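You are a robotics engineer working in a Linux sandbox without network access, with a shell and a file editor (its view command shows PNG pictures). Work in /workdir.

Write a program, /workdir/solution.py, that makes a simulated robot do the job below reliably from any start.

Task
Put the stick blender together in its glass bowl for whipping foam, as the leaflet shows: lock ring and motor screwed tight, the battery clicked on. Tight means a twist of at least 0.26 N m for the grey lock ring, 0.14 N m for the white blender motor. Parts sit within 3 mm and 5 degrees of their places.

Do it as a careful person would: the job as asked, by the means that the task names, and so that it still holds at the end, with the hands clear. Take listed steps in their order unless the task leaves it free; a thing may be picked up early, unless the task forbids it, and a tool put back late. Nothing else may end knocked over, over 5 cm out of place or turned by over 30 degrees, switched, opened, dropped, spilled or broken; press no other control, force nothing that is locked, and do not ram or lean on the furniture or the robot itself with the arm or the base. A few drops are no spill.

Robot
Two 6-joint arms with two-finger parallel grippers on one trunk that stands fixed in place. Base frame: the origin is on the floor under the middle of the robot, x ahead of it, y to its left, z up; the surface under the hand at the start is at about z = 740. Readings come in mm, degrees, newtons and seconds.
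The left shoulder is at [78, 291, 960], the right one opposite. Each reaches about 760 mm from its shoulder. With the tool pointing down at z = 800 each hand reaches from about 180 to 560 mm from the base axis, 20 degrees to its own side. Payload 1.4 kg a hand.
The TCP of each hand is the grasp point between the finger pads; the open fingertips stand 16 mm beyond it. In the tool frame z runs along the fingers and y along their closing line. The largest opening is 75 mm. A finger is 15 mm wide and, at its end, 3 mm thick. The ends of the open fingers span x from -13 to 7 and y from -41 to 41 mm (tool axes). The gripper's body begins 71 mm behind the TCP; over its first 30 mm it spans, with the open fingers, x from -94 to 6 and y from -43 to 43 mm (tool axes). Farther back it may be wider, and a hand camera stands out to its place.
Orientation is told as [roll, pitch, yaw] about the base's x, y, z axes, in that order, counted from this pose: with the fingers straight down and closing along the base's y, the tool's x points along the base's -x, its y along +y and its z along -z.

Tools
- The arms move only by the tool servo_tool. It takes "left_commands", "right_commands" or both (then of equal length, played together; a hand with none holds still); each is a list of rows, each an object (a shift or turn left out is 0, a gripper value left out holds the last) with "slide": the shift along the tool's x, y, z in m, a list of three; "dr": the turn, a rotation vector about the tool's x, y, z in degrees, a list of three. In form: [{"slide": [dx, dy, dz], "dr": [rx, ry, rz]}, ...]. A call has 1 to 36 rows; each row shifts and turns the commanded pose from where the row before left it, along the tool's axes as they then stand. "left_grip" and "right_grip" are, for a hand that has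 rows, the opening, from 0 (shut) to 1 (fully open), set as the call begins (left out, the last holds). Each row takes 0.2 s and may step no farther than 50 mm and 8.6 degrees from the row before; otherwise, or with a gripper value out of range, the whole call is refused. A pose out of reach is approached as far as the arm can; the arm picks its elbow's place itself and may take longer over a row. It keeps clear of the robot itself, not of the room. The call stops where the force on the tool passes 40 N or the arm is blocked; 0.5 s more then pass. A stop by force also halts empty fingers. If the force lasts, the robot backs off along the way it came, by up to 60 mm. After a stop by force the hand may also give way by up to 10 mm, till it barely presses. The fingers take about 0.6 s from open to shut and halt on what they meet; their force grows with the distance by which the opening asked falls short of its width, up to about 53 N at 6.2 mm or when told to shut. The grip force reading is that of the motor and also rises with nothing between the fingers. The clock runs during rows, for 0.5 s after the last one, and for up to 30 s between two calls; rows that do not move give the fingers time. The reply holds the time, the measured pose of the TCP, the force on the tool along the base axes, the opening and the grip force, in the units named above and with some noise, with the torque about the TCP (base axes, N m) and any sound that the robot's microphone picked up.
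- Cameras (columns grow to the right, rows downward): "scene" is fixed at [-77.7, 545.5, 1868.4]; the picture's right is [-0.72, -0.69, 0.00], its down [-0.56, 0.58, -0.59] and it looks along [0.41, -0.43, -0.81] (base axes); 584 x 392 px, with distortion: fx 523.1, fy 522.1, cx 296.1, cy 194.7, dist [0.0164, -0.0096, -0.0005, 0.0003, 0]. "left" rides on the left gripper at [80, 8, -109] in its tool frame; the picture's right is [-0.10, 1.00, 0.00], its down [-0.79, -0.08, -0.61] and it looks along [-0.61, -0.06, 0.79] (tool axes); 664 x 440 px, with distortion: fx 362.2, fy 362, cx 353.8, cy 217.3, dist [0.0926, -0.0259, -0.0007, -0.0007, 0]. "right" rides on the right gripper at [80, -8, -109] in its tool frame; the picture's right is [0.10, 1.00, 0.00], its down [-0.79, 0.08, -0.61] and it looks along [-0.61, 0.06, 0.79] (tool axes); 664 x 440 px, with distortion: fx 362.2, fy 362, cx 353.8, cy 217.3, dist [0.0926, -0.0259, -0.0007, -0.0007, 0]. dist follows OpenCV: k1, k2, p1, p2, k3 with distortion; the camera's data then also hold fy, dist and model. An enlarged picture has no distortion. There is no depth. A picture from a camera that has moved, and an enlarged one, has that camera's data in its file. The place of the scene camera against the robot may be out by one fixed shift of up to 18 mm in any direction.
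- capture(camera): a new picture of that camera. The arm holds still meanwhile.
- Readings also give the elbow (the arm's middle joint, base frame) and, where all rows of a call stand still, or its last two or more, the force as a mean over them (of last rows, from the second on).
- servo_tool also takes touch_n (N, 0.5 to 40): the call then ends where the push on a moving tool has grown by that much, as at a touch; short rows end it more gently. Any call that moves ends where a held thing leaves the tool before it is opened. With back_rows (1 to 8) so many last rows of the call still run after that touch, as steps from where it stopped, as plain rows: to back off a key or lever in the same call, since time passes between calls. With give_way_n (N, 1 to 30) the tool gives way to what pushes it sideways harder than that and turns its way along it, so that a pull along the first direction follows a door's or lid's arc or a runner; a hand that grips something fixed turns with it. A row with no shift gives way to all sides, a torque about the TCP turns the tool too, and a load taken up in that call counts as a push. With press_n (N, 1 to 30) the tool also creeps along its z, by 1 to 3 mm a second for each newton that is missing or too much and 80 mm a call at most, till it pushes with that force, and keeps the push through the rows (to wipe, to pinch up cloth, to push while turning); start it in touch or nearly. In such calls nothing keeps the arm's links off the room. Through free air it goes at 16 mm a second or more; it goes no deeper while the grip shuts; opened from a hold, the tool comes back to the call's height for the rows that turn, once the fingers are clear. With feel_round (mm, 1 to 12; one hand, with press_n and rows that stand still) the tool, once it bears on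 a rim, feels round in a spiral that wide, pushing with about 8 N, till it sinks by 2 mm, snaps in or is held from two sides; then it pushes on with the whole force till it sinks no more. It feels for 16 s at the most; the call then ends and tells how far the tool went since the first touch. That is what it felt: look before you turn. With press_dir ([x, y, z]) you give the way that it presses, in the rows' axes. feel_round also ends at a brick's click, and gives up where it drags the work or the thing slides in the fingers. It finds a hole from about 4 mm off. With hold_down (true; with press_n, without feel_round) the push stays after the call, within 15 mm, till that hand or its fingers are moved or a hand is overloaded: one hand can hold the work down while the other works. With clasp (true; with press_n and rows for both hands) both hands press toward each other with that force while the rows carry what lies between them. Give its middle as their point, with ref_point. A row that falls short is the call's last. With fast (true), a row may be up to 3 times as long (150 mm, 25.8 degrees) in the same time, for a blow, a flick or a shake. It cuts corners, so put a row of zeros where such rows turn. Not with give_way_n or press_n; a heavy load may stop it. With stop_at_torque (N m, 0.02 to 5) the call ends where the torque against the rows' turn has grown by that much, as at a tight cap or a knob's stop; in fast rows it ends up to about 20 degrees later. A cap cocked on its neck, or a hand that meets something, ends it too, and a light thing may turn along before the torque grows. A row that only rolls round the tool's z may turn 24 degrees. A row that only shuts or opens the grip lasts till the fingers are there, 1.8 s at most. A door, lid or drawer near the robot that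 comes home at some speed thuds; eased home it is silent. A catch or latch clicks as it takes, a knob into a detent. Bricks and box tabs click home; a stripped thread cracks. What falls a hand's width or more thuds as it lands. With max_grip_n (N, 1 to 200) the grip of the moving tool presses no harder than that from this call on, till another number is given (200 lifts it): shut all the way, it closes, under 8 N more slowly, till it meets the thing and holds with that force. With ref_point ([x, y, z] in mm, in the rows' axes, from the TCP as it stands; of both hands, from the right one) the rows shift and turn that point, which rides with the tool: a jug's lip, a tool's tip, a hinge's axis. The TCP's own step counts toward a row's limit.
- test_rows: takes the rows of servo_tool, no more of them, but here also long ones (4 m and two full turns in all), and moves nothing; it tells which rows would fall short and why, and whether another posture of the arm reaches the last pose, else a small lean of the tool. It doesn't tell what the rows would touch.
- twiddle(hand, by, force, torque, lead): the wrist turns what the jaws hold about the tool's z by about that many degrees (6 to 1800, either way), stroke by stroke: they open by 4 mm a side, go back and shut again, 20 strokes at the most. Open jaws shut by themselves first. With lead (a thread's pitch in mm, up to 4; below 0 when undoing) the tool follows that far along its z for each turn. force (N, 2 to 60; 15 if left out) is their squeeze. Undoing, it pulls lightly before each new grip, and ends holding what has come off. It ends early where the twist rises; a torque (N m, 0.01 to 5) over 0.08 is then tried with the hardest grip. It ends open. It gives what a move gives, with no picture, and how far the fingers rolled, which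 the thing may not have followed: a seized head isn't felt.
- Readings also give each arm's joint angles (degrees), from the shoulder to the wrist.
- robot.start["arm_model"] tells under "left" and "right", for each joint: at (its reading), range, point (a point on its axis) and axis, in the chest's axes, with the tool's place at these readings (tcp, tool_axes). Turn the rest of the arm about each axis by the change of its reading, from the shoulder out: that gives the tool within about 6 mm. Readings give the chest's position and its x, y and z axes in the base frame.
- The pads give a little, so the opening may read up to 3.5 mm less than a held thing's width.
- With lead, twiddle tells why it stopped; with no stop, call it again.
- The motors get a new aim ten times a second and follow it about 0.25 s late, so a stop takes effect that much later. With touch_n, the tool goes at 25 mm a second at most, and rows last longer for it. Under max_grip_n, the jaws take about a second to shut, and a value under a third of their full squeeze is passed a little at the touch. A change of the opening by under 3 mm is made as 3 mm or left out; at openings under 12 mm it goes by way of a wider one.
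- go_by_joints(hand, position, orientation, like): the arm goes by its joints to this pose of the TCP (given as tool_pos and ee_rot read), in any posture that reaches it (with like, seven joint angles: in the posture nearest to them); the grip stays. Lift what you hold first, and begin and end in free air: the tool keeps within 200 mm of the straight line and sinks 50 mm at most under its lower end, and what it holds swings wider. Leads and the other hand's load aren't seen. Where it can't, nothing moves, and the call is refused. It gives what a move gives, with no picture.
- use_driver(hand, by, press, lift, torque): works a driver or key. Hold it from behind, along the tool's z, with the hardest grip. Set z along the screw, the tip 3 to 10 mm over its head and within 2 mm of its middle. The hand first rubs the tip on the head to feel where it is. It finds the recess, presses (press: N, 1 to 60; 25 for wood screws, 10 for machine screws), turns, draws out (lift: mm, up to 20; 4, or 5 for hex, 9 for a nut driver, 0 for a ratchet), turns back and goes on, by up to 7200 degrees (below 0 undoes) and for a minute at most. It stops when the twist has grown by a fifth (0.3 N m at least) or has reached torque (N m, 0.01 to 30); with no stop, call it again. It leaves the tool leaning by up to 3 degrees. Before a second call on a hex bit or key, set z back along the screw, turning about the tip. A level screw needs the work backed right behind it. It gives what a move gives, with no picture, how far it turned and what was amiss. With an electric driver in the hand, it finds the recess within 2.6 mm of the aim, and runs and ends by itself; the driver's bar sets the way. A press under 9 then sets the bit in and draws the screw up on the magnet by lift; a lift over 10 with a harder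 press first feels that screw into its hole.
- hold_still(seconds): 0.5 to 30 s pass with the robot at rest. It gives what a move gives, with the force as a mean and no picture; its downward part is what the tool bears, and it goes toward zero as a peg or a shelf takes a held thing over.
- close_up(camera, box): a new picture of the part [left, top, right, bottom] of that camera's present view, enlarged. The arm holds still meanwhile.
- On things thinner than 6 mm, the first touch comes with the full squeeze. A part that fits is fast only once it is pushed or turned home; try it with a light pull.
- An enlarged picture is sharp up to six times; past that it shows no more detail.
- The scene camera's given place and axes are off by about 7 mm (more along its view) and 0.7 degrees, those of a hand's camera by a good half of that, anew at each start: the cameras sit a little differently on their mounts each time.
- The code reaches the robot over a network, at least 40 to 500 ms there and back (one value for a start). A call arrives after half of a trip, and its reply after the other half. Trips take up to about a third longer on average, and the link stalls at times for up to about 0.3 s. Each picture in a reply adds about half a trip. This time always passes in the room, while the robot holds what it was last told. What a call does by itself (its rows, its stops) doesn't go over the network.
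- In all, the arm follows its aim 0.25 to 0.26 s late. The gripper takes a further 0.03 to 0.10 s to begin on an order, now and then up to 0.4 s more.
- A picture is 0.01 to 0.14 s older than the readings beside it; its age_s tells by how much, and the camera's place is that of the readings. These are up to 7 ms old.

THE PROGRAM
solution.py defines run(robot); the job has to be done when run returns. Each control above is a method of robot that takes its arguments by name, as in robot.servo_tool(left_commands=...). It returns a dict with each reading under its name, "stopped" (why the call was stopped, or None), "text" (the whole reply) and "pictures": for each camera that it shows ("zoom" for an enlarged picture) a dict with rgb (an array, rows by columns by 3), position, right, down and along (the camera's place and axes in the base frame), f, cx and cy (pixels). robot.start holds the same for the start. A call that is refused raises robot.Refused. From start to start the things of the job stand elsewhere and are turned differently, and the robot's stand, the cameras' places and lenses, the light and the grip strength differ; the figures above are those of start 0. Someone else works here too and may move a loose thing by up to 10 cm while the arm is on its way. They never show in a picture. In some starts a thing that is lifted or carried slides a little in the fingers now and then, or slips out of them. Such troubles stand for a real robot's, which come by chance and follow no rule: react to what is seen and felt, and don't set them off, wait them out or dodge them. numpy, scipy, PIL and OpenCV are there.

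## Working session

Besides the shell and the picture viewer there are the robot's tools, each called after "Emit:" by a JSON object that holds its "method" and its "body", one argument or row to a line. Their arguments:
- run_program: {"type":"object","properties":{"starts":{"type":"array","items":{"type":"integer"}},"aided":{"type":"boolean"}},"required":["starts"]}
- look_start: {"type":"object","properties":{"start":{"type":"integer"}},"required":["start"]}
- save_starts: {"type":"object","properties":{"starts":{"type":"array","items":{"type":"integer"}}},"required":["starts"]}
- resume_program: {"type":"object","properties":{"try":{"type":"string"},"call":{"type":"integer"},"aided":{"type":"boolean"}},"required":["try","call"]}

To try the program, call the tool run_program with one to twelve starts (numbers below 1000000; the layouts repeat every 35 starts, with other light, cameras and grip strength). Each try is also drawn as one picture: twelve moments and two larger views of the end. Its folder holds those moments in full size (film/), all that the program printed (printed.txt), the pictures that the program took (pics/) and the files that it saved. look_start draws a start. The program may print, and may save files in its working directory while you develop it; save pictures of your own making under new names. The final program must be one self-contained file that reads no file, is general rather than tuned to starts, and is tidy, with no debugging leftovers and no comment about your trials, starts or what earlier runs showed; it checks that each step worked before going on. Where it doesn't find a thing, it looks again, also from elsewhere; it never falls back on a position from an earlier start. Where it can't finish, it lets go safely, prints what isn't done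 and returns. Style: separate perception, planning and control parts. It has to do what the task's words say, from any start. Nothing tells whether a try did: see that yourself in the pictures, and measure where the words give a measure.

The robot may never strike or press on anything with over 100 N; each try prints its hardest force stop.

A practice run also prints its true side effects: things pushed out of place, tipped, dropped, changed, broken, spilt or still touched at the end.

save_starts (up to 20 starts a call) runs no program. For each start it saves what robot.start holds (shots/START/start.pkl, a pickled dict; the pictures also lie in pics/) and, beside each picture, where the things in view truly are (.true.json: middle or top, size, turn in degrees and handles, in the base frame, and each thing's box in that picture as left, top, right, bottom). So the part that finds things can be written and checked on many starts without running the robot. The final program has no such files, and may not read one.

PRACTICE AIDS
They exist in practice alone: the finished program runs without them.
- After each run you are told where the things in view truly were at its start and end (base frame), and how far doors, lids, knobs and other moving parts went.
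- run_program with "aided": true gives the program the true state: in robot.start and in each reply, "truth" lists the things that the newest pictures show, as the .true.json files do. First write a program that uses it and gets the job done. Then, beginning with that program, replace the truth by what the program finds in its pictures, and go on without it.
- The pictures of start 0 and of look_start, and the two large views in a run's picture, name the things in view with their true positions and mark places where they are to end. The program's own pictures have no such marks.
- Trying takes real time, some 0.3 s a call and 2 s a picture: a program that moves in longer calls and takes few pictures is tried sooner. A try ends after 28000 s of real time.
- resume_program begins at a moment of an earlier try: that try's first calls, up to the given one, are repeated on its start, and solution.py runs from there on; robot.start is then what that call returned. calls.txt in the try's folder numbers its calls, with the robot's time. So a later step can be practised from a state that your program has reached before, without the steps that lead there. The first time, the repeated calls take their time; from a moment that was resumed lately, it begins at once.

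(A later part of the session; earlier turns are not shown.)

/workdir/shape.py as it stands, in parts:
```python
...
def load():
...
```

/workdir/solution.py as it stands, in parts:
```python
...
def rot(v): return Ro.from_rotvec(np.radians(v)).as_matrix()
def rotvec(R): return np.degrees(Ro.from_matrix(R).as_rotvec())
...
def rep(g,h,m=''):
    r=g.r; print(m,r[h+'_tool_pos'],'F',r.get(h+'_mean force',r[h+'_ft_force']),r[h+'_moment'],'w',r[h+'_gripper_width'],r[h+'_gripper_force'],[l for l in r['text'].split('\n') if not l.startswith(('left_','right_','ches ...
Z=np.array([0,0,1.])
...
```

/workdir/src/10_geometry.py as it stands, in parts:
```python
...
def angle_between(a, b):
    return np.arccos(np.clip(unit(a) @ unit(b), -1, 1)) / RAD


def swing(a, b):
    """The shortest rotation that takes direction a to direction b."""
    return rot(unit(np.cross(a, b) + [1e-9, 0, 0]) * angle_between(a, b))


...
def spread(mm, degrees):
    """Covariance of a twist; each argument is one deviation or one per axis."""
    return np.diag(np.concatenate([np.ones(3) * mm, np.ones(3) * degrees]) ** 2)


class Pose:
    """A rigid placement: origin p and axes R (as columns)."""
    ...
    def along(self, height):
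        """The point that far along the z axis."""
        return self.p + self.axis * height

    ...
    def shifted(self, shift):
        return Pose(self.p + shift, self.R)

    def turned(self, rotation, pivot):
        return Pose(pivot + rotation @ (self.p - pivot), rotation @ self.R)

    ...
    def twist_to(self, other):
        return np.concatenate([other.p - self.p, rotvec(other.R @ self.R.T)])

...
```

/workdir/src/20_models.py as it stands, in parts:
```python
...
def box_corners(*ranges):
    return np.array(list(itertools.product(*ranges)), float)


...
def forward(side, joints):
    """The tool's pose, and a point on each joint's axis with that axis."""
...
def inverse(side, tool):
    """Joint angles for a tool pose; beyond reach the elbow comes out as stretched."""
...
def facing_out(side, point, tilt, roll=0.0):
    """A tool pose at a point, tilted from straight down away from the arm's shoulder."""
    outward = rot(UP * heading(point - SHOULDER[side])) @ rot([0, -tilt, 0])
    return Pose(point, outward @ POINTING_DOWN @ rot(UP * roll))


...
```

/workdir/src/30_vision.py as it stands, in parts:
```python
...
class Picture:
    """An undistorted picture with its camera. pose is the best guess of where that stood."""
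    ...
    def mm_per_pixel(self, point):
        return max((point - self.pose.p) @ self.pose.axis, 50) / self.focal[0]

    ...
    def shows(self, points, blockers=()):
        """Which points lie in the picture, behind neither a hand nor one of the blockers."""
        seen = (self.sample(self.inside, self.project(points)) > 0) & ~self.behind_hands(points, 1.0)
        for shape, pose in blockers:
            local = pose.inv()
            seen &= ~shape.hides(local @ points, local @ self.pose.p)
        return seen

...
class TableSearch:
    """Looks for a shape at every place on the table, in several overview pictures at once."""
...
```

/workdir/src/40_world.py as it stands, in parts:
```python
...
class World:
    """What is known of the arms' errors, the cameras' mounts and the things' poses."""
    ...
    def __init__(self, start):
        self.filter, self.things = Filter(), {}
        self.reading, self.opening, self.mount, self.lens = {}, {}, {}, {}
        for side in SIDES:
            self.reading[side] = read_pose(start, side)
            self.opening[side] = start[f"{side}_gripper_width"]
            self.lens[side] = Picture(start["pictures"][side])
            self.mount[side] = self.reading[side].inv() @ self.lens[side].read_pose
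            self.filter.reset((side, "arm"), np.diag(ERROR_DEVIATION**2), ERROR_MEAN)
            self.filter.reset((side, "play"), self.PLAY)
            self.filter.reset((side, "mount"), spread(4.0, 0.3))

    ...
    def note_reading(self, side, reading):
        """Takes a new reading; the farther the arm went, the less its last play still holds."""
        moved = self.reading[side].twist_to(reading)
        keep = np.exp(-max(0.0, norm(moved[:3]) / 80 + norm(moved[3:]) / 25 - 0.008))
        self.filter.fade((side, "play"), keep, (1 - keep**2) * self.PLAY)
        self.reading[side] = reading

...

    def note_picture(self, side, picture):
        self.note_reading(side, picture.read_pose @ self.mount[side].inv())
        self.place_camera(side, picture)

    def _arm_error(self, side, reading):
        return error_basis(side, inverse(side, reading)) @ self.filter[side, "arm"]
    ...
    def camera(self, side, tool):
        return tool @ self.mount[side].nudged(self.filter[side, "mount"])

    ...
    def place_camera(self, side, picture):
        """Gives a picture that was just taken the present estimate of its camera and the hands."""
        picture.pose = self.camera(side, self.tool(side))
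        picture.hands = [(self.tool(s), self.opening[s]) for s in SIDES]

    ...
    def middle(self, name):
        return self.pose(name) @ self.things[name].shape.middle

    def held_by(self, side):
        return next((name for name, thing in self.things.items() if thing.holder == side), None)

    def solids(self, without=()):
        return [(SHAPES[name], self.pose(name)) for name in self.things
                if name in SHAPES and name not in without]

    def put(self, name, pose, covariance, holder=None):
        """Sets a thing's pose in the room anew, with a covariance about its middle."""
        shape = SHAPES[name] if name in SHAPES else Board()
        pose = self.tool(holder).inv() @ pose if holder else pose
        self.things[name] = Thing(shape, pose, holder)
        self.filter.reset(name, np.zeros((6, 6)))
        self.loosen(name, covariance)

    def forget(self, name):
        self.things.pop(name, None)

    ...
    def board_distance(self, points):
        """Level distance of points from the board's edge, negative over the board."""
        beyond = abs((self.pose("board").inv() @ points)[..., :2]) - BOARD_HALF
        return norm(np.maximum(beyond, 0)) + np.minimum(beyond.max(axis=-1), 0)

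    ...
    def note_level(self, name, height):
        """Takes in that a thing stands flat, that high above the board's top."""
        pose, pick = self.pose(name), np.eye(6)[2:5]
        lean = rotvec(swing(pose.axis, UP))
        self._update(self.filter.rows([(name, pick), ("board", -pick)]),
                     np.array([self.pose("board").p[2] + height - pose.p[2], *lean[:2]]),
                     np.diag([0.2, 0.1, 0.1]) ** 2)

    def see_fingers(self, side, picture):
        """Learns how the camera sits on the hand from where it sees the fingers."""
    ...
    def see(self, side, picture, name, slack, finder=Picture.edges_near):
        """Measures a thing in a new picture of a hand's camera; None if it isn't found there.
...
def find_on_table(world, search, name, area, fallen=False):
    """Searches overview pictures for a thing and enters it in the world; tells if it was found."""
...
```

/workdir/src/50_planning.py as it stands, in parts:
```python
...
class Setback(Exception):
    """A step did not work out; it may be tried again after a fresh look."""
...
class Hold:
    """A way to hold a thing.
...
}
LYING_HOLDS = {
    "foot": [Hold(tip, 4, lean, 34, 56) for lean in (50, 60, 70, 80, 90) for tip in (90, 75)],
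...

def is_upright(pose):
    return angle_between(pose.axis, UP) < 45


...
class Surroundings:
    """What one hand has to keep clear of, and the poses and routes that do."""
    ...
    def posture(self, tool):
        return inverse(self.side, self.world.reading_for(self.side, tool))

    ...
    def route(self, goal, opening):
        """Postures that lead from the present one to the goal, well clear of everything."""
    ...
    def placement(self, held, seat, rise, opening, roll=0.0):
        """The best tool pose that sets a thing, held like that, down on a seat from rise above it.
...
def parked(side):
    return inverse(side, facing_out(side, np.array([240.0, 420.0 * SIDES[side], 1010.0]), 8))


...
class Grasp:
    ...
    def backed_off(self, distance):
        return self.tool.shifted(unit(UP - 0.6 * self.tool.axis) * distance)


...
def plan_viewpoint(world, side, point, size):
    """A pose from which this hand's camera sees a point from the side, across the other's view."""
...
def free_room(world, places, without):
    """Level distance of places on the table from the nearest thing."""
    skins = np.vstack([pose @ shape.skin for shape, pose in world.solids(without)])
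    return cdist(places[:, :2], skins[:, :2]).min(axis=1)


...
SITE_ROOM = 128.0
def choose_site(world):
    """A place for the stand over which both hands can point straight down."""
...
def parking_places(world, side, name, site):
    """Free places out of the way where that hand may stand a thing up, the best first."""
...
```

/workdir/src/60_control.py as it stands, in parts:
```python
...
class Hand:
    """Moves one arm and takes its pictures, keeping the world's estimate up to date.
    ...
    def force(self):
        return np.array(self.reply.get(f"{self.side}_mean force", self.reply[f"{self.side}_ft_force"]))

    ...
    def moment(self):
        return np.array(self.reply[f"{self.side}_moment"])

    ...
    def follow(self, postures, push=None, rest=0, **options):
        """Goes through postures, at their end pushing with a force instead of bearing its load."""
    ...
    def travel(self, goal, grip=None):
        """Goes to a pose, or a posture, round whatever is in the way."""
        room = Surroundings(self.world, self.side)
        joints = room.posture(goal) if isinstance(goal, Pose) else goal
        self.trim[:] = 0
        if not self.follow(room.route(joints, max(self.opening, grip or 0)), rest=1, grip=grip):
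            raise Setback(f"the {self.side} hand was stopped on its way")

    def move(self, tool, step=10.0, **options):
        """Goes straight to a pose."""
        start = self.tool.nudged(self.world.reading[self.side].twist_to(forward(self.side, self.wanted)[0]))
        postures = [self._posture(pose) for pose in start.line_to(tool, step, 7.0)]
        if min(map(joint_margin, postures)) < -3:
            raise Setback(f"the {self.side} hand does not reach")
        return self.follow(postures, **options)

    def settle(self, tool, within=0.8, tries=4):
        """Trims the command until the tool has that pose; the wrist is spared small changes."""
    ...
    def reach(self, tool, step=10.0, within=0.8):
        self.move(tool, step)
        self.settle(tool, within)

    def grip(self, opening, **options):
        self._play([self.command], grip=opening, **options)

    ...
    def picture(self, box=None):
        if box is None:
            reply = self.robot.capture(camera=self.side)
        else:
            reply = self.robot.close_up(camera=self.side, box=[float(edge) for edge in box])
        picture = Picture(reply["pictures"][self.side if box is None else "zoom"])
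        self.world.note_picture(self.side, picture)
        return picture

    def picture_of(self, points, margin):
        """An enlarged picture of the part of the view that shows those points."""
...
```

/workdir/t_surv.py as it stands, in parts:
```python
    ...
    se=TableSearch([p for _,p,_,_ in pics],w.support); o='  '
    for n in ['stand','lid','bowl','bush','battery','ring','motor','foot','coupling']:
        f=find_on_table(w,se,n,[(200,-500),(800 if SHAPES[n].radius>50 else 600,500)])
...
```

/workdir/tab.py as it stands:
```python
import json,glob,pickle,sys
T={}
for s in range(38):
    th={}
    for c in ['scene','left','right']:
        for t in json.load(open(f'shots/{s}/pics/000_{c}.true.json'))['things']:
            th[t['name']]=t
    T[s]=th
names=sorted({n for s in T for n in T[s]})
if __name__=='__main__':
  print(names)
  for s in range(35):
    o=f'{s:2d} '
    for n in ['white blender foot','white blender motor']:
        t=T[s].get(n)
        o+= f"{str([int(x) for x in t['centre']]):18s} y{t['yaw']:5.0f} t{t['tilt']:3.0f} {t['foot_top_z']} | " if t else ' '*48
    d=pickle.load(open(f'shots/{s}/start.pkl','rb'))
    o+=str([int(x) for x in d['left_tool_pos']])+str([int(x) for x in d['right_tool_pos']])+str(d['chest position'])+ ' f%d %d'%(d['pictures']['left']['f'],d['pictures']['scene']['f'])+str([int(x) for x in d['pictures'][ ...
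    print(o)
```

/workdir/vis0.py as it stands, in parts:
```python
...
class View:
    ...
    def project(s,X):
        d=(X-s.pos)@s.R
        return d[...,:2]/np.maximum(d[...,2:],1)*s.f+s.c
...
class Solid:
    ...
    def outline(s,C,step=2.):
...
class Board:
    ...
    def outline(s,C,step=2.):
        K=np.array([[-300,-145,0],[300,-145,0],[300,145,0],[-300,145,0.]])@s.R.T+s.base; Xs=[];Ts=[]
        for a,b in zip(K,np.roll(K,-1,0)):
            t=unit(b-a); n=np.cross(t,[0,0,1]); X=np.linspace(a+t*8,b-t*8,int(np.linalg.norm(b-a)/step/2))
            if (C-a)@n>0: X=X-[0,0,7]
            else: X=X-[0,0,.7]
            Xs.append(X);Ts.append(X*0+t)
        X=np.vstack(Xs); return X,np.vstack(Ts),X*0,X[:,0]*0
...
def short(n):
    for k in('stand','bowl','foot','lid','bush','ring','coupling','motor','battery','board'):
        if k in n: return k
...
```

```bash
cd /workdir && python3 - <<'E'
s=open('/workdir/src/40_world.py').read()
s=s.replace('''    def note_picture(self, side, picture):
        self.note_reading(side, picture.read_pose @ self.mount[side].inv())
        self.place_camera(side, picture)

''','')
open('/workdir/src/40_world.py','w').write(s)
s=open('/workdir/src/60_control.py').read()
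s=s.replace("self.world.note_picture(self.side, picture)","self.world.place_camera(self.side, picture)")
open('/workdir/src/60_control.py','w').write(s)
E
sed -i '/w.note_reading(h,p.read_pose/d' t_surv.py
cat > src/70_task.py <<'E'
# ======================================================================================
# Control: the job
# ======================================================================================

class Job:
    """Takes the leaflet's steps in turn, checking each one."""

    TABLE_AREA = ((200, -550), (800, 550))
    # x, y (to the hand's own side), tilt and roll of the poses from which the table is surveyed
    OVERVIEWS = ((330, 290, 8, 15), (400, 120, 12, -80), (240, 110, 3, -45), (290, 230, 3, 80))

    def __init__(self, robot):
        self.world = World(robot.start)
        self.hands = {side: Hand(robot, self.world, side) for side in SIDES}
        self.site = None
        self.world.put("board", Pose([560, -30, TABLE_TOP + BOARD_THICKNESS]),
                       spread([45, 70, 1.5], [0.02, 0.02, 3]))

    # ---- looking

    def park(self, side, grip=None):
        hand = self.hands[side]
        if abs(hand.joints - parked(side)).max() > 4:
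            hand.travel(parked(side), grip)

    def calibrate(self):
        for side in SIDES:
            self.park(side)
        for side, hand in self.hands.items():
            for opening in (FULL_OPENING, 15):
                hand.grip(opening)
                self.world.see_fingers(side, hand.picture([160, 110, 550, 370]))

    def survey(self):
        world, shots = self.world, []
        for side, hand in self.hands.items():
            for x, y, tilt, roll in self.OVERVIEWS:
                pose = facing_out(side, np.array([x, y * SIDES[side], 1010]), tilt, roll * SIDES[side])
                hand.travel(inverse(side, pose), grip=0)
                picture = hand.picture()
                world.see(side, picture, "board", spread(1, 0.2), Picture.green_ends)
                shots.append((side, picture, world.reading[side]))
            self.park(side)
        for side, picture, reading in shots:
            tool = world.tool(side, reading)
            picture.pose, picture.hands = world.camera(side, tool), [(tool, 0.0)]
        search = TableSearch([picture for _, picture, _ in shots], world.support)
        for name in ("stand", "lid", "bowl", "bush", "battery", "ring", "motor", "foot", "coupling"):
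            if name not in world.things:
                find_on_table(world, search, name, self.TABLE_AREA)

    def look(self, side, names, slack, points=None):
        """Measures things in one picture; tells whether all were found."""
        world = self.world
        if points is None:
            points = np.vstack([world.pose(name) @ SHAPES[name].skin for name in names])
        picture = self.hands[side].picture_of(points, 8 + 2 * np.sqrt(slack[0, 0]))
        return all([world.see(side, picture, name, slack) for name in names])

    def note_if_flat(self, name):
        pose, shape = self.world.pose(name), SHAPES[name]
        edge = self.world.board_distance(pose.p)
        if angle_between(pose.axis, UP) < 6 and not -8 < edge < shape.radius + 6:
            self.world.note_level(name, -BOARD_THICKNESS * (edge > 0))

    # ---- picking up

    def pick(self, name, suits, sides=SIDES):
        world = self.world
        grasp = plan_grasp(world, name, suits, sides)
        if grasp is None:
            raise Setback(f"no grasp of the {name} is clear")
        side, hand = grasp.side, self.hands[grasp.side]
        self.park(OTHER[side])
        hand.travel(grasp.backed_off(50), grip=FULL_OPENING)
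        for distance, slack in ((50, spread(4, 5)), (22, spread(1.5, 2))):
            if not self.look(side, [name], slack):
                world.forget(name)
                raise Setback(f"the {name} is not where it was")
            if distance == 50:
                self.note_if_flat(name)
            grasp = plan_grasp(world, name, lambda *_: 0.0, [side], near=grasp)
            if grasp is None:
                raise Setback(f"the grasp of the {name} is not clear after all")
            if distance == 50:
                hand.move(grasp.backed_off(22), rest=1, grip=grasp.hold.opening)
        hand.settle(grasp.backed_off(22), 1.5)
        hand.reach(grasp.tool, 6.0, 1.0)
        before = hand.tool.inv() @ world.pose(name)
        hand.grip(0)
        if abs(hand.opening + 1 - grasp.hold.width) > 4:
            hand.grip(grasp.hold.opening)
            hand.move(grasp.backed_off(45))
            raise Setback(f"the fingers missed the {name}")
        centring = (grasp.hold.tool().inv().p - before.p) * [0, 1, 0]
        world.put(name, hand.tool @ before.shifted(centring), spread(2, 4), holder=side)
        hand.follow([hand.wanted])
        hand.move(hand.tool.shifted(UP * 12), 6.0)
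        hand.move(grasp.backed_off(45), rest=1)
        if not self.look(side, [name], spread(3, 6)):
            print("held thing not seen")
        return hand, grasp.hold

    # ---- setting down

    def seat(self, name):
        joint = JOINTS[name]
        return self.world.pose(joint.base) @ Pose(UP * joint.height)

    def tool_for(self, hand, seat, height):
        """The tool pose nearest to the present one that holds its load that high over a seat."""
        pose = self.world.pose(self.world.held_by(hand.side))
        return hand.tool.turned(swing(pose.axis, seat.axis), pose.p).shifted(seat.along(height) - pose.p)

    def carry_over(self, hand, hold, seat, rise, roll=0.0):
        name = self.world.held_by(hand.side)
        room = Surroundings(self.world, hand.side)
        plan = room.placement(self.world.things[name].pose, seat, rise, hold.width + 8, roll)
        if plan is None:
            raise Setback(f"the {name} can't be set down as it is held")
        hand.travel(plan[1].shifted(seat.axis * rise))

    def release(self, hand, hold, rise):
        name = self.world.held_by(hand.side)
        pose = self.world.pose(name)
        self.world.put(name, pose, spread(1.5, 2))
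        hand.grip(min(hold.width + 12, FULL_OPENING))
        hand.move(hand.tool.shifted(UP * rise))

    def set_down(self, hand, hold, seat):
        self.carry_over(hand, hold, seat, 35)
        hand.reach(self.tool_for(hand, seat, 8), within=2)
        hand.move(self.tool_for(hand, seat, 0), 3.0)
        hand.follow([hand.wanted] * 3, push=-2 * UP, rest=2)
        hand.follow([hand.joints], push=0 * UP)
        self.release(hand, hold, 45)

    def suits(self, seats, rise):
        def merit(room, hold):
            for seat in seats:
                plan = room.placement(hold.tool().inv(), seat, rise, hold.width + 8)
                if plan:
                    return plan[0]
            return None
        return merit

    def stand_aside(self, name):
        places = {side: parking_places(self.world, side, name, self.site) for side in SIDES}
        for sides in (["right"], ["left"]) if name == "motor" else (SIDES,):
            def suits(room, hold):
                return self.suits(places[room.side], 35)(room, hold)
            if plan_grasp(self.world, name, suits, sides):
                break
        hand, hold = self.pick(name, suits, sides)
        room = Surroundings(self.world, hand.side)
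        held = self.world.things[name].pose
        place = next(p for p in places[hand.side] if room.placement(held, p, 35, hold.width + 8))
        self.set_down(hand, hold, place)
        self.look(hand.side, [name], spread(3, 4))

    def clear_site(self):
        self.site = choose_site(self.world)
        for name in list(SHAPES)[1:]:
            blocks = free_room(self.world, self.site[None], SHAPES.keys() - {name})[0] < SITE_ROOM
            if blocks or name == "motor" and not is_upright(self.world.pose(name)):
                self.stand_aside(name)

    def place_stand(self):
        hand, hold = self.pick("stand", self.suits([Pose(self.site)], 35))
        self.set_down(hand, hold, Pose(self.site))
        self.look(hand.side, ["stand"], spread(3, 4))
        self.note_if_flat("stand")

    def watch(self, side, point, size):
        pose = plan_viewpoint(self.world, side, point, size)
        if pose is None:
            print("no viewpoint")
            return False
        self.hands[side].travel(pose, grip=FULL_OPENING)
        return True

    def align(self, hand, name, bases, seat, height, zone, rounds=2):
        for _ in range(rounds):
            for side in (hand.side, OTHER[hand.side]):
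                self.look(side, [name, *bases], spread(1.5, 2), zone)
            hand.reach(self.tool_for(hand, seat(), height), 5.0, 0.5)

    def mount(self, name, first=None, stop=0.0, sides=SIDES, press=3):
        joint, world = JOINTS[name], self.world
        first = first or joint.lead
        rise = first + 22
        hand, hold = self.pick(name, self.suits([self.seat(name).shifted(UP * stop)], rise - stop), sides)
        self.carry_over(hand, hold, self.seat(name).shifted(UP * stop), rise - stop)
        size = max(SHAPES[name].radius, 84 if joint.base == "bowl" else 25)
        centre = self.seat(name).along((first + joint.lead) / 2 + 8)
        zone = centre + box_corners((-size, size), (-size, size), (-first / 2 - 20, first / 2 + 20)) * 0.75
        self.watch(OTHER[hand.side], centre, max(65, size * 1.15))
        bases = [joint.base] + ["foot"] * (name in ("lid", "bush", "ring"))
        seat = lambda: Pose(self.seat(name).p)
        def on_shaft():
            foot = world.pose("foot")
            return Pose(foot.along(120) * LEVEL + UP * self.seat(name).p[2])
        if name in ("lid", "bush", "ring"):
            self.align(hand, name, bases, on_shaft, first + 3, zone, 1)
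            self.align(hand, name, bases, on_shaft, first - 10, zone, 2)
            hand.move(self.tool_for(hand, on_shaft(), first - 20), 2.0, rest=2)
            self.report(hand, name)
            hand.move(self.tool_for(hand, seat(), joint.lead + 3), 5.0, rest=2)
            self.report(hand, name)
        if name == "foot":
            self.align(hand, name, bases, seat, first, zone, 1)
        self.align(hand, name, bases, seat, joint.lead + 3, zone)
        hand.move(self.tool_for(hand, seat(), stop), 2.0, rest=2)
        self.report(hand, name)
        hand.follow([hand.wanted] * 3, push=-press * UP, rest=2)
        self.report(hand, name)
        self.look(OTHER[hand.side], [name, *bases], spread(1.5, 2), zone)
        self.report(hand, name)
        hand.follow([hand.joints], push=0 * UP)
        self.release(hand, hold, 30 if name in ("foot", "bowl") else rise + 10)
        for side in SIDES:
            self.look(side, [name, *bases], spread(2, 2), zone)
        self.report(hand, name)

    def report(self, hand, name):
        pass

    def steps(self):
        return [("calibrate", self.calibrate), ("survey", self.survey), ("clear", self.clear_site),
                ("stand", self.place_stand), ("bowl", lambda: self.mount("bowl")),
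                ("foot", lambda: self.mount("foot", 60)), ("lid", lambda: self.mount("lid", 68)),
                ("bush", lambda: self.mount("bush", 61, 8)),
                ("ring", lambda: self.mount("ring", 59, 8)),
                ("coupling", lambda: self.mount("coupling", None, 4)),
                ]


def run(robot):
    job = Job(robot)
    for _, step in job.steps():
        step()
E
cat > src/dev.py <<'E'


# ---- development hooks (not part of the final program)
import pickle, os, sys, traceback, time, io
np.set_printoptions(precision=1, suppress=True, linewidth=200)
DEV = dict(calls=0, pics=0, log=[], truth={}, out=None)
def say(*a):
    if DEV['out'] is None: DEV['out'] = open('trace.txt', 'w')
    print(DEV['calls'], *a, file=DEV['out'], flush=True)
class Proxy:
    def __init__(s, robot): s.r = robot; s.start = robot.start; s.Refused = robot.Refused
    def __getattr__(s, n):
        def f(**k):
            DEV['calls'] += 1
            r = getattr(s.r, n)(**k)
            if r.get('pictures'):
                DEV['pics'] += 1; DEV['raw'] = list(r['pictures'].values())[0]
                DEV['truth'] = {x: t for t in r.get('truth') or [] for x in SHAPES if t['name'].replace(' pack', '').endswith(x)}
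            else:
                extra = [l for l in r['text'].split('\n') if l.strip() and not l.startswith(('left_', 'right_', 'chest', 'time', 'left joints', 'right joints'))]
                if extra: say('   >>', n, r['stopped'], '|', ' '.join(extra)[:420])
            return r
        return f
class Pk(pickle.Pickler):
    def persistent_id(s, o):
        if isinstance(o, Proxy): return 'robot'
        if isinstance(o, Lathe): return 'shape:' + [k for k, v in SHAPES.items() if v is o][0]
        if isinstance(o, type) and globals().get(o.__name__) is o and o.__module__ == Pose.__module__: return 'class:' + o.__name__
def unpickle(path, robot=None):
    u = pickle.Unpickler(open(path, 'rb'))
    u.persistent_load = lambda i: robot if i == 'robot' else SHAPES[i[6:]] if i.startswith('shape') else globals()[i[6:]]
    return u.load()
def lean(p): return rotvec(swing(UP, p.axis))[:2]
def drawn(p, items):
    im = (np.exp(p.tone) - 30).clip(0, 255).astype(np.uint8)[..., ::-1].copy()
    for sh, po, c in items:
        X = po @ sh.outline(po.inv() @ p.pose.p, 5 * p.mm_per_pixel(po.p))[0]
        for u in p.project(X[p.shows(X)]): cv2.circle(im, (int(u[0] * 16), int(u[1] * 16)), 10, c, -1, cv2.LINE_AA, 4)
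    return im
def hook(cls, name):
    def deco(f):
        old = getattr(cls, name); setattr(cls, name, lambda s, *a, **k: f(old, s, *a, **k))
    return deco
@hook(World, 'see')
def _(old, w, side, p, name, *a, **k):
    w.place_camera(side, p); before = w.pose(name); cam = p.pose
    rec = dict(side=side, name=name, guess=before, cam=cam, hands=p.hands, others=w.solids([name]), pic=DEV['calls'], holder=w.things[name].holder, truth=DEV['truth'].get(name))
    f = old(w, side, p, name, *a, **k)
    rec['fit'] = f; rec['cov'] = DEV.get('cov'); raw = DEV.get('rawfit'); DEV['log'].append(rec)
    t = DEV['truth'].get(name); sh = w.things[name].shape
    say('see', side[0], name, 'ok' if f else 'FAIL', '%.2f/%.2f' % (raw.score, raw.seen) if raw else '', 'moved', w.middle(name) - before @ sh.middle, '%.1f' % angle_between(before.axis, w.pose(name).axis),
        *(['err', w.middle(name) - t['centre'], 'tilt %.1f/%d' % (angle_between(w.pose(name).axis, UP), t['tilt'])] if t else []))
    p.marks = getattr(p, 'marks', []) + [(sh, raw.pose if raw else before, (0, 200, 0) if f else (0, 0, 255))]
    os.makedirs('o', exist_ok=True); cv2.imwrite('o/%03d.jpg' % DEV['calls'], drawn(p, p.marks))
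    d = dict(DEV['raw']); d['rgb'] = cv2.imencode('.png', np.asarray(d['rgb'], np.uint8))[1]; pickle.dump(d, open('o/%03d.pkl' % DEV['calls'], 'wb'))
    return f
@hook(EdgeFitter, 'fit')
def _(old, s, guess, cov, *a, **k):
    DEV['cov'] = cov; DEV['rawfit'] = old(s, guess, cov, *a, **k); return DEV['rawfit']
@hook(Hand, '_play')
def _(old, h, commands, *a, **k):
    r = old(h, commands, *a, **k)
    DEV['log'].append(dict(side=h.side, call=DEV['calls'], cmd=inverse(h.side, h.command), q=h.joints, wanted=h.wanted.copy(), lead=h.lead.copy(), trim=h.trim.copy(), wrench=h.wrench.copy(), F=h.force, M=h.moment, held=h.world.held_by(h.side), w=h.opening))
    names = [f.name for f in traceback.extract_stack() if f.name not in ('<lambda>', '_', 'follow')]
    say(' ', h.side[0], '.'.join(names[-2:]), len(commands), h.tool.p.round(0), 'miss', forward(h.side, h.wanted)[0].twist_to(h.world.reading[h.side]), 'F', h.force.round(0), 'Mz %.2f' % h.moment[2], 'w', h.opening)
    return r
_plan_grasp = plan_grasp
def plan_grasp(world, name, *a, **k):
    t0 = time.process_time(); g = _plan_grasp(world, name, *a, **k)
    say('plan', name, *([g.side, tuple(vars(g.hold).values()), 'merit %.1f' % g.merit, inverse(g.side, g.tool).round(0)] if g else [None]), '%.1fs' % (time.process_time() - t0))
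    return g
def report(job, hand, name):
    w = job.world; d = job.seat(name).inv() @ w.pose(name); T = DEV['truth']; b = JOINTS[name].base
    say('REPORT', name, 'off seat', d.p, lean(d), *(['true', np.array(T[name]['centre']) - T[b]['centre'], T[name]['foot_top_z'], T[b]['foot_top_z'], T[name]['tilt']] if name in T and b in T else []))
Job.report = report
_run = run
def run(robot):
    robot = Proxy(robot); first = None; job = None
    try:
        if RESUME:
            DEV['calls'], first, job = unpickle(RESUME, robot)
            for h in job.hands.values(): h.reply = robot.start
        else:
            job = Job(robot)
        names = [n for n, _ in job.steps()]
        for n, step in job.steps()[names.index(first) if first in names else 0 if first is None else 99:] + [('end', None)]:
            for h in job.hands.values(): h.reply = {k: v for k, v in h.reply.items() if k != 'pictures'}
            for l in job.world.lens.values(): l.tone = l.slopes = None
            Pk(open(f'state_{n}.pkl', 'wb')).dump((DEV['calls'], n, job)); say('STEP', n); print(n, DEV['calls'], end='; ')
            if n == UNTIL or n == 'end': break
            step()
        if 'experiment' in globals(): experiment(job)
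    except Exception as e:
        say(traceback.format_exc()); print('EXC', repr(e))
    finally:
        Pk(open('log.pkl', 'wb')).dump(DEV['log'])
E
cat > mk.sh <<'E'
#!/bin/bash
# mk.sh final | mk.sh dev [UNTIL] [RESUME state file] [experiment file]
cat src/[1-7]*.py > solution.py
if [ "$1" != final ]; then cat src/dev.py >> solution.py; echo "UNTIL, RESUME = '$2', '${3:+/workdir/$3}'" >> solution.py; [ -n "$4" ] && cat $4 >> solution.py; fi
python3 -c "import solution"
E
chmod +x mk.sh; ./mk.sh dev
cat > t_plan.py <<'E'
# offline planner test on true layouts
import sys,pickle,time
from solution import *
import solution
from tab import T
from vis0 import short
solution.say=lambda *a: print('  ',*a)
def world_of(s):
    start=pickle.load(open(f'shots/{s}/start.pkl','rb'))
    class R: pass
    R.start=start; j=Job(R); w=j.world; tr={short(k):t for k,t in T[s].items()}
    if 'board' not in tr or any(n not in tr for n in SHAPES): return None
    w.put('board',Pose(np.array(tr['board']['centre'])+[0,0,4],rot(UP*((tr['board']['yaw']+180)%180-90))),spread(1,1))
    for n,sh in SHAPES.items():
        t=tr[n]; Rm=rot(UP*(t['yaw'] if t['tilt']>45 else 180))@rot([0,t['tilt'],0]); w.put(n,Pose(np.array(t['centre'])-Rm@sh.middle,Rm),spread(1,1))
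    for h in SIDES: w.reading[h]=forward(h,parked(h))[0]
    return j
if __name__=='__main__':
  for s in map(int,sys.argv[1:]):
    j=world_of(s)
    if not j: continue
    w=j.world; j.site=choose_site(w); print(s,j.site,[n for n in SHAPES if free_room(w,j.site[None],SHAPES.keys()-{n})[0]<SITE_ROOM])
    P={h:parking_places(w,h,'motor',j.site) for h in SIDES}
    g=solution.plan_grasp(w,'motor',lambda r,h:j.suits(P[r.side],35)(r,h),['right']); print(P['right'][0].p)
    g=solution.plan_grasp(w,'stand',j.suits([Pose(j.site)],35)); t0=time.time()
    r=Surroundings(w,g.side); print(len(r.route(r.posture(g.backed_off(50)),75)),time.time()-t0)
E
python3 t_plan.py 0 1 3
```

```text
0 [295. -40. 740.] ['foot']
   plan motor right (65, 2, 70, 48, 70, 0.0, 0.0) merit 24.7 [ 42.  71.  47.  71. -19. -63.] 1.1s
[ 340. -400.  740.]
   plan stand left (10.0, 13, 36, 16.5, 38, 54.5, 0.0) merit 20.2 [-22.  64.  58.  22.   1.  -1.] 1.2s
35 0.09045839309692383
1 [265.   0. 740.] ['motor']
   plan motor None 0.0s
[ 340. -400.  740.]
   plan stand right (10.0, 13, 0, 16.5, 38, -54.5, 0.0) merit 23.4 [19. 66. 50. 64.  0. 99.] 1.6s
35 0.05063462257385254
3 [290. -40. 740.] ['foot']
   plan motor right (72, 4, 0, 47, 70, 0.0, 0.0) merit 34.5 [25. 42. 80. 58.  0. 95.] 0.6s
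[ 320. -400.  740.]
   plan stand right (10.0, 13, -12, 16.5, 38, 54.5, 0.0) merit 17.3 [ 47.  69.  47.  65. -12. -83.] 2.2s
43 0.16853690147399902
```

```bash
cd /workdir && python3 - <<'E'
s=open('src/50_planning.py').read()
a=s.index('LYING_HOLDS = {'); b=s.index('def is_upright')
s=s[:a]+'''CROSSINGS = (50, 60, 70, 80, 90, -45, -55, -65, -75)
LYING_HOLDS = {
    "foot": [Hold(tip, 4, lean, 34, 56) for lean in CROSSINGS for tip in (90, 75)],
    "coupling": [Hold(11, 11, lean, 16, 32) for lean in CROSSINGS],
    "motor": [Hold(tip, 2, lean, 48, 70) for lean in CROSSINGS for tip in (45, 30, 65)],
    "battery": [Hold(14, 4, lean, 47, 68) for lean in CROSSINGS],
}


'''+s[b:]
open('src/50_planning.py','w').write(s)
s=open('t_plan.py').read()
a=s.index("    w=j.world; j.site")
s=s[:a]+'''    solution.say=lambda *a: None
    w=j.world; j.site=choose_site(w); print(s,j.site[:2],[n for n in SHAPES if free_room(w,j.site[None],SHAPES.keys()-{n})[0]<SITE_ROOM],end=' ')
    def sh(n,g): print('|',n[:2],'NONE' if g is None else '%s%d %d %.0f'%(g.side[0],g.hold.lean,g.hold.tip,g.merit),end=' ')
    for n in('motor','foot'):
        P={h:parking_places(w,h,n,j.site) for h in SIDES}
        sh(n,solution.plan_grasp(w,n,lambda r,h:j.suits(P[r.side],35)(r,h)))
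    sh('stand',solution.plan_grasp(w,'stand',j.suits([Pose(j.site)],35))); w.put('stand',Pose(j.site),spread(1,1)); w.put('motor',Pose([300,-420,740]),spread(1,1))
    for n,first,stop in(('bowl',8,0),('foot',60,0),('lid',68,0),('bush',61,8),('ring',59,8),('coupling',14,4),('motor',25,0),('battery',8,0)):
        if n=='bowl': f=w.things.pop('foot')
        sh(n,solution.plan_grasp(w,n,j.suits([j.seat(n).shifted(UP*stop)],first+22-stop))); w.put(n,j.seat(n),spread(1,1))
        if n=='bowl': w.things['foot']=f
    print()
'''
open('t_plan.py','w').write(s)
E
./mk.sh dev; (python3 t_plan.py $(seq 0 17) > v/o1.txt & python3 t_plan.py $(seq 18 34) > v/o2.txt; wait; cat v/o1.txt v/o2.txt)
```

```text
0 [295. -40.] ['foot'] | mo l-45 30 30 | fo r0 92 34 | st l36 10 20 | bo l0 48 33 | fo r0 92 34 | li r36 12 21 | bu l12 9 26 | ri l12 5 28 | co NONE | mo r12 72 33 | ba r24 16 30 
1 [265.   0.] ['motor'] | mo NONE | fo r0 92 34 | st r0 10 23 | bo l0 48 33 | fo r12 92 33 | li r24 12 22 | bu l0 9 26 | ri l0 5 28 | co NONE | mo r24 72 32 | ba r24 16 30 
2 [290. -40.] ['foot'] | mo l-45 30 26 | fo r-45 90 29 | st r36 10 19 | bo l0 48 33 | fo NONE | li r24 12 22 | bu l12 9 26 | ri l12 5 28 | co r0 14 26 | mo r12 72 33 | ba r24 16 30 
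3 [290. -40.] ['foot'] | mo r0 72 34 | fo r0 92 34 | st r-12 10 17 | bo l0 48 33 | fo r12 92 26 | li r0 12 23 | bu l12 9 26 | ri l12 5 28 | co NONE | mo r12 72 33 | ba r24 16 30 
4 [290. -40.] ['motor'] | mo r-45 30 30 | fo r-12 92 33 | st l0 10 22 | bo l0 48 33 | fo l12 92 33 | li r0 12 23 | bu l12 9 26 | ri l12 5 28 | co r0 14 26 | mo r12 72 33 | ba r24 16 30 
5 [265. -70.] ['motor'] | mo r-45 30 29 | fo l-45 75 30 | st l24 10 21 | bo l0 48 33 | fo l-45 90 29 | li r24 12 22 | bu l12 9 26 | ri l12 5 28 | co r0 14 27 | mo r12 72 33 | ba r24 16 28 
6 [280. -40.] [] | mo l-45 45 30 | fo l0 92 34 | st r-12 10 22 | bo l0 48 33 | fo l12 92 33 | li r24 12 22 | bu l12 9 26 | ri l12 5 28 | co NONE | mo r12 72 33 | ba r24 16 30 
7 [280. -30.] [] | mo r-55 65 28 | fo r0 92 34 | st r0 10 23 | bo l0 48 33 | fo r0 92 34 | li r24 12 22 | bu r0 9 27 | ri l12 5 28 | co r0 14 26 | mo r12 72 33 | ba r24 16 30 
8 [255.   0.] [] | mo l-45 45 30 | fo r-12 92 33 | st r36 10 20 | bo l0 48 33 | fo r12 92 33 | li r24 12 22 | bu l0 9 26 | ri l0 5 29 | co r0 14 26 | mo r12 72 32 | ba r24 16 30 
9 [260. -75.] [] | mo r-45 45 30 | fo r-45 75 29 | st l24 10 21 | bo l0 48 33 | fo r-55 90 23 | li r0 12 24 | bu l12 9 26 | ri l12 5 28 | co r0 14 27 | mo r12 72 33 | ba r24 16 30 
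10 [260. -40.] [] | mo NONE | fo l0 92 34 | st r24 10 21 | bo l0 48 33 | fo l12 92 33 | li r0 12 24 | bu l12 9 26 | ri l12 5 28 | co r0 14 27 | mo r12 72 33 | ba r24 16 30 
12 [295. -40.] ['motor'] | mo l-45 45 30 | fo r-12 92 33 | st l48 10 19 | bo l0 48 33 | fo r12 92 33 | li r36 12 21 | bu l12 9 26 | ri l12 5 28 | co r0 14 26 | mo r12 72 33 | ba r24 16 30 
13 [285. -35.] ['foot'] | mo r70 65 20 | fo l-45 75 29 | st r36 10 19 | bo l0 48 33 | fo NONE | li r24 12 22 | bu l12 9 26 | ri l12 5 28 | co NONE | mo r12 72 33 | ba r24 16 30 
14 [295. -40.] ['foot', 'motor'] | mo r-45 45 30 | fo r-55 75 28 | st l0 10 23 | bo l0 48 33 | fo NONE | li r24 12 22 | bu l12 9 26 | ri l12 5 28 | co r0 14 26 | mo r12 72 33 | ba r24 16 30 
16 [265. -40.] ['motor'] | mo l-45 45 30 | fo l0 92 34 | st r-12 10 22 | bo l0 48 33 | fo r0 92 34 | li r0 12 24 | bu l12 9 26 | ri l12 5 28 | co r0 14 27 | mo r12 72 33 | ba r24 16 29 
17 [290. -40.] [] | mo NONE | fo r-12 92 33 | st r-12 10 22 | bo l0 48 33 | fo r12 92 33 | li r24 12 22 | bu r0 9 25 | ri l12 5 28 | co r0 14 26 | mo r12 72 33 | ba r24 16 30 
18 [290. -50.] ['motor'] | mo r-45 30 30 | fo l0 92 34 | st r-12 10 21 | bo l0 48 33 | fo r12 92 33 | li r0 12 24 | bu l12 9 26 | ri l12 5 28 | co r0 14 27 | mo r12 72 33 | ba r24 16 30 
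19 [295. -40.] ['motor'] | mo r60 45 28 | fo l-12 92 33 | st r24 10 21 | bo l0 48 33 | fo l12 92 33 | li r0 12 24 | bu l12 9 26 | ri l12 5 28 | co r0 14 26 | mo r12 72 33 | ba r24 16 30 
22 [295. -40.] ['motor'] | mo r-45 30 30 | fo l12 92 33 | st r0 10 22 | bo l0 48 33 | fo l12 92 33 | li r24 12 22 | bu l12 9 26 | ri l12 5 28 | co NONE | mo r12 72 33 | ba r24 16 30 
23 [295. -40.] ['foot'] | mo r0 72 34 | fo r-45 75 29 | st r24 10 20 | bo l0 48 33 | fo r60 90 29 | li r24 12 22 | bu l12 9 26 | ri l12 5 28 | co r0 14 26 | mo r12 72 33 | ba r24 16 30 
24 [275. -55.] [] | mo l-45 30 29 | fo l0 92 34 | st r0 10 23 | bo l0 48 33 | fo r0 92 34 | li r24 12 22 | bu l12 9 26 | ri l12 5 28 | co NONE | mo r12 72 33 | ba r24 16 30 
25 [255. -70.] ['foot'] | mo r70 65 23 | fo r-45 75 29 | st r0 10 23 | bo l0 48 33 | fo NONE | li r0 12 24 | bu r0 9 26 | ri l12 5 28 | co r0 14 27 | mo r12 72 33 | ba r24 16 30 
26 [295. -40.] [] | mo NONE | fo r-45 90 29 | st l48 10 19 | bo l0 48 33 | fo l80 75 26 | li r24 12 22 | bu l12 9 26 | ri l12 5 28 | co r0 14 26 | mo r12 72 33 | ba r24 16 30 
27 [290. -65.] ['foot'] | mo l-45 45 30 | fo r-45 75 29 | st r0 10 23 | bo l0 48 33 | fo NONE | li r0 12 24 | bu l12 9 26 | ri l12 5 28 | co r0 14 27 | mo r12 72 33 | ba r24 16 30 
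28 [295. -40.] ['foot'] | mo r-45 30 30 | fo r0 92 34 | st r0 10 23 | bo l0 48 33 | fo r0 92 34 | li r0 12 24 | bu l12 9 26 | ri l12 5 28 | co r0 14 26 | mo r12 72 33 | ba r24 16 30 
29 [290. -30.] ['foot'] | mo r-45 30 30 | fo r0 92 34 | st r0 10 23 | bo r0 48 33 | fo r12 92 33 | li r0 12 24 | bu r0 9 26 | ri l12 5 28 | co NONE | mo r12 72 33 | ba r24 16 30 
30 [295. -40.] [] | mo r-45 30 30 | fo l0 92 34 | st r36 10 20 | bo l0 48 33 | fo l12 92 33 | li r24 12 22 | bu l12 9 26 | ri l12 5 28 | co NONE | mo r12 72 33 | ba r24 16 30 
31 [285. -25.] [] | mo r-45 30 30 | fo r-12 92 33 | st r36 10 20 | bo l0 48 33 | fo r24 92 32 | li r24 12 22 | bu l12 9 26 | ri l12 5 28 | co r0 14 26 | mo r12 72 33 | ba r24 16 30 
33 [275. -25.] [] | mo NONE | fo r0 92 34 | st r0 10 23 | bo l0 48 33 | fo r0 92 34 | li r0 12 24 | bu r0 9 27 | ri l12 5 28 | co r0 14 26 | mo r12 72 33 | ba r24 16 30 
34 [295. -40.] [] | mo r-55 45 15 | fo l0 92 34 | st l24 10 21 | bo l0 48 33 | fo l12 92 33 | li r36 12 21 | bu l12 9 26 | ri l12 5 28 | co r0 14 26 | mo r12 72 33 | ba r24 16 30 
```

Emit:
{"method": "run_program", "body": {
  "starts": [7,32,19],
  "aided": true
}}

```text
start 7: the program ran to its end; ended at 359 s after 163 calls; force stops 0; side effects: none; picture: runs/013_start7/film.png
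truly, at the start (base frame, mm): bowl stand middle [594.0, -128.0, 756.0], turned -3.0 degrees; small glass bowl middle [609.0, 78.0, 784.0], turned -90.0 degrees; white blender foot middle [428.0, -85.0, 814.0], turned 122.0 degrees; clear splash lid middle [607.0, -312.0, 762.0], turned -90.0 degrees; teal shaft bush middle [441.0, 34.0, 757.0], turned 21.0 degrees; black drive coupling middle [491.0, -326.0, 760.0], turned -50.0 degrees; grey lock ring middle [432.0, 137.0, 758.0], turned 162.0 degrees; white blender motor middle [468.0, -178.0, 772.0], turned -76.0 degrees; teal battery pack middle [434.0, -293.0, 769.0], turned 88.0 degrees; green parts board middle [563.0, -116.0, 744.0], turned -90.0 degrees
truly, at the end (base frame, mm): bowl stand middle [278.0, -38.0, 748.0], turned 139.0 degrees; small glass bowl middle [278.0, -37.0, 785.0], turned -160.0 degrees; white blender foot middle [276.0, -40.0, 819.0], turned 132.0 degrees; clear splash lid middle [607.0, -312.0, 762.0], turned -90.0 degrees; teal shaft bush middle [441.0, 34.0, 757.0], turned 21.0 degrees; black drive coupling middle [491.0, -326.0, 760.0], turned -50.0 degrees; grey lock ring middle [432.0, 137.0, 758.0], turned 162.0 degrees; white blender motor middle [317.0, -399.0, 794.0], turned -91.0 degrees; teal battery pack middle [434.0, -293.0, 769.0], turned 88.0 degrees; green parts board middle [563.0, -116.0, 744.0], turned -90.0 degrees; foam whipper leaflet middle [827.0, -134.0, 873.0], turned -91.0 degrees; teal t-shirt middle [561.0, 443.0, 772.0], its own corners (two of the hem, then the upper outer ends) [[565.0, 364.0, 741.0], [557.0, 436.0, 741.0], [659.0, 492.0, 741.0], [484.0, 388.0, 741.0]], the middle of its top edge [584.0, 527.0, 745.0], 20% lying open
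calibrate 0; survey 10; clear 28; stand 50; bowl 74; foot 113; lid 159; EXC Setback('the right hand does not reach')

start 32: the program ran to its end; ended at 208 s after 115 calls; force stops 0; side effects: none; picture: runs/013_start32/film.png
truly, at the start (base frame, mm): bowl stand middle [532.0, -120.0, 756.0], turned -89.0 degrees; small glass bowl middle [581.0, 59.0, 784.0], turned 6.0 degrees; white blender foot middle [400.0, -141.0, 814.0], turned 117.0 degrees; clear splash lid middle [575.0, -314.0, 762.0], turned -89.0 degrees; teal shaft bush middle [427.0, 53.0, 757.0], turned -89.0 degrees; black drive coupling middle [445.0, -346.0, 760.0], turned 148.0 degrees; grey lock ring middle [395.0, 150.0, 758.0], turned -152.0 degrees; white blender motor middle [439.0, -217.0, 802.0], turned -89.0 degrees; teal battery pack middle [387.0, -347.0, 769.0], turned 174.0 degrees; teal t-shirt middle [511.0, 443.0, 772.0], its own corners (two of the hem, then the upper outer ends) [[515.0, 364.0, 741.0], [507.0, 436.0, 741.0], [609.0, 492.0, 741.0], [434.0, 388.0, 741.0]], the middle of its top edge [534.0, 527.0, 745.0], 20% lying open
truly, at the end (base frame, mm): bowl stand middle [285.0, -38.0, 748.0], turned -43.0 degrees; small glass bowl middle [285.0, -37.0, 785.0], turned -59.0 degrees; white blender foot middle [403.0, -142.0, 814.0], turned 118.0 degrees; clear splash lid middle [575.0, -314.0, 762.0], turned -89.0 degrees; teal shaft bush middle [427.0, 53.0, 757.0], turned -89.0 degrees; black drive coupling middle [445.0, -346.0, 760.0], turned 148.0 degrees; grey lock ring middle [395.0, 150.0, 758.0], turned -152.0 degrees; white blender motor middle [439.0, -217.0, 802.0], turned -89.0 degrees; teal battery pack middle [387.0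, -347.0, 769.0], turned 174.0 degrees; green parts board middle [527.0, -120.0, 744.0], turned -89.0 degrees; teal t-shirt middle [511.0, 443.0, 772.0], its own corners (two of the hem, then the upper outer ends) [[515.0, 364.0, 741.0], [507.0, 436.0, 741.0], [609.0, 492.0, 741.0], [434.0, 388.0, 741.0]], the middle of its top edge [534.0, 527.0, 745.0], 20% lying open; foam whipper leaflet middle [801.0, -118.0, 873.0], turned -93.0 degrees
calibrate 0; survey 10; clear 28; stand 28; bowl 53; foot 96; EXC Setback('the foot slipped out of the hand')

start 19: the program ran to its end; ended at 420 s after 279 calls; force stops 0; side effects: none; picture: runs/013_start19/film.png
truly, at the start (base frame, mm): bowl stand middle [600.0, -46.0, 756.0], turned 160.0 degrees; small glass bowl middle [587.0, 134.0, 784.0], turned -91.0 degrees; white blender foot middle [450.0, 21.0, 814.0], turned -74.0 degrees; clear splash lid middle [569.0, -251.0, 762.0], turned -90.0 degrees; teal shaft bush middle [439.0, 123.0, 757.0], turned -161.0 degrees; black drive coupling middle [461.0, -47.0, 760.0], turned -162.0 degrees; grey lock ring middle [389.0, 226.0, 757.0], turned 135.0 degrees; white blender motor middle [263.0, -124.0, 764.0], turned -19.0 degrees; teal battery pack middle [369.0, -291.0, 767.0], turned 76.0 degrees; green parts board middle [523.0, -56.0, 744.0], turned -90.0 degrees; teal t-shirt middle [511.0, 493.0, 772.0], its own corners (two of the hem, then the upper outer ends) [[515.0, 414.0, 741.0], [507.0, 486.0, 741.0], [609.0, 543.0, 741.0], [434.0, 438.0, 741.0]], the middle of its top edge [533.0, 577.0, 745.0], 20% lying open
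truly, at the end (base frame, mm): bowl stand middle [292.0, -41.0, 748.0], turned -163.0 degrees; small glass bowl middle [292.0, -40.0, 785.0], turned -134.0 degrees; white blender foot middle [292.0, -40.0, 819.0], turned -132.0 degrees; clear splash lid middle [292.0, -40.0, 828.0], turned -81.0 degrees; teal shaft bush middle [292.0, -40.0, 837.0], turned 126.0 degrees; black drive coupling middle [461.0, -47.0, 760.0], turned -162.0 degrees; grey lock ring middle [389.0, 226.0, 757.0], turned 135.0 degrees; white blender motor middle [320.0, -438.0, 794.0], turned 127.0 degrees; teal battery pack middle [369.0, -291.0, 767.0], turned 76.0 degrees; green parts board middle [523.0, -56.0, 744.0], turned -90.0 degrees
calibrate 0; survey 10; clear 28; stand 56; bowl 83; foot 116; lid 161; bush 225; ring 279; EXC Setback('the right hand has no clear way')
```

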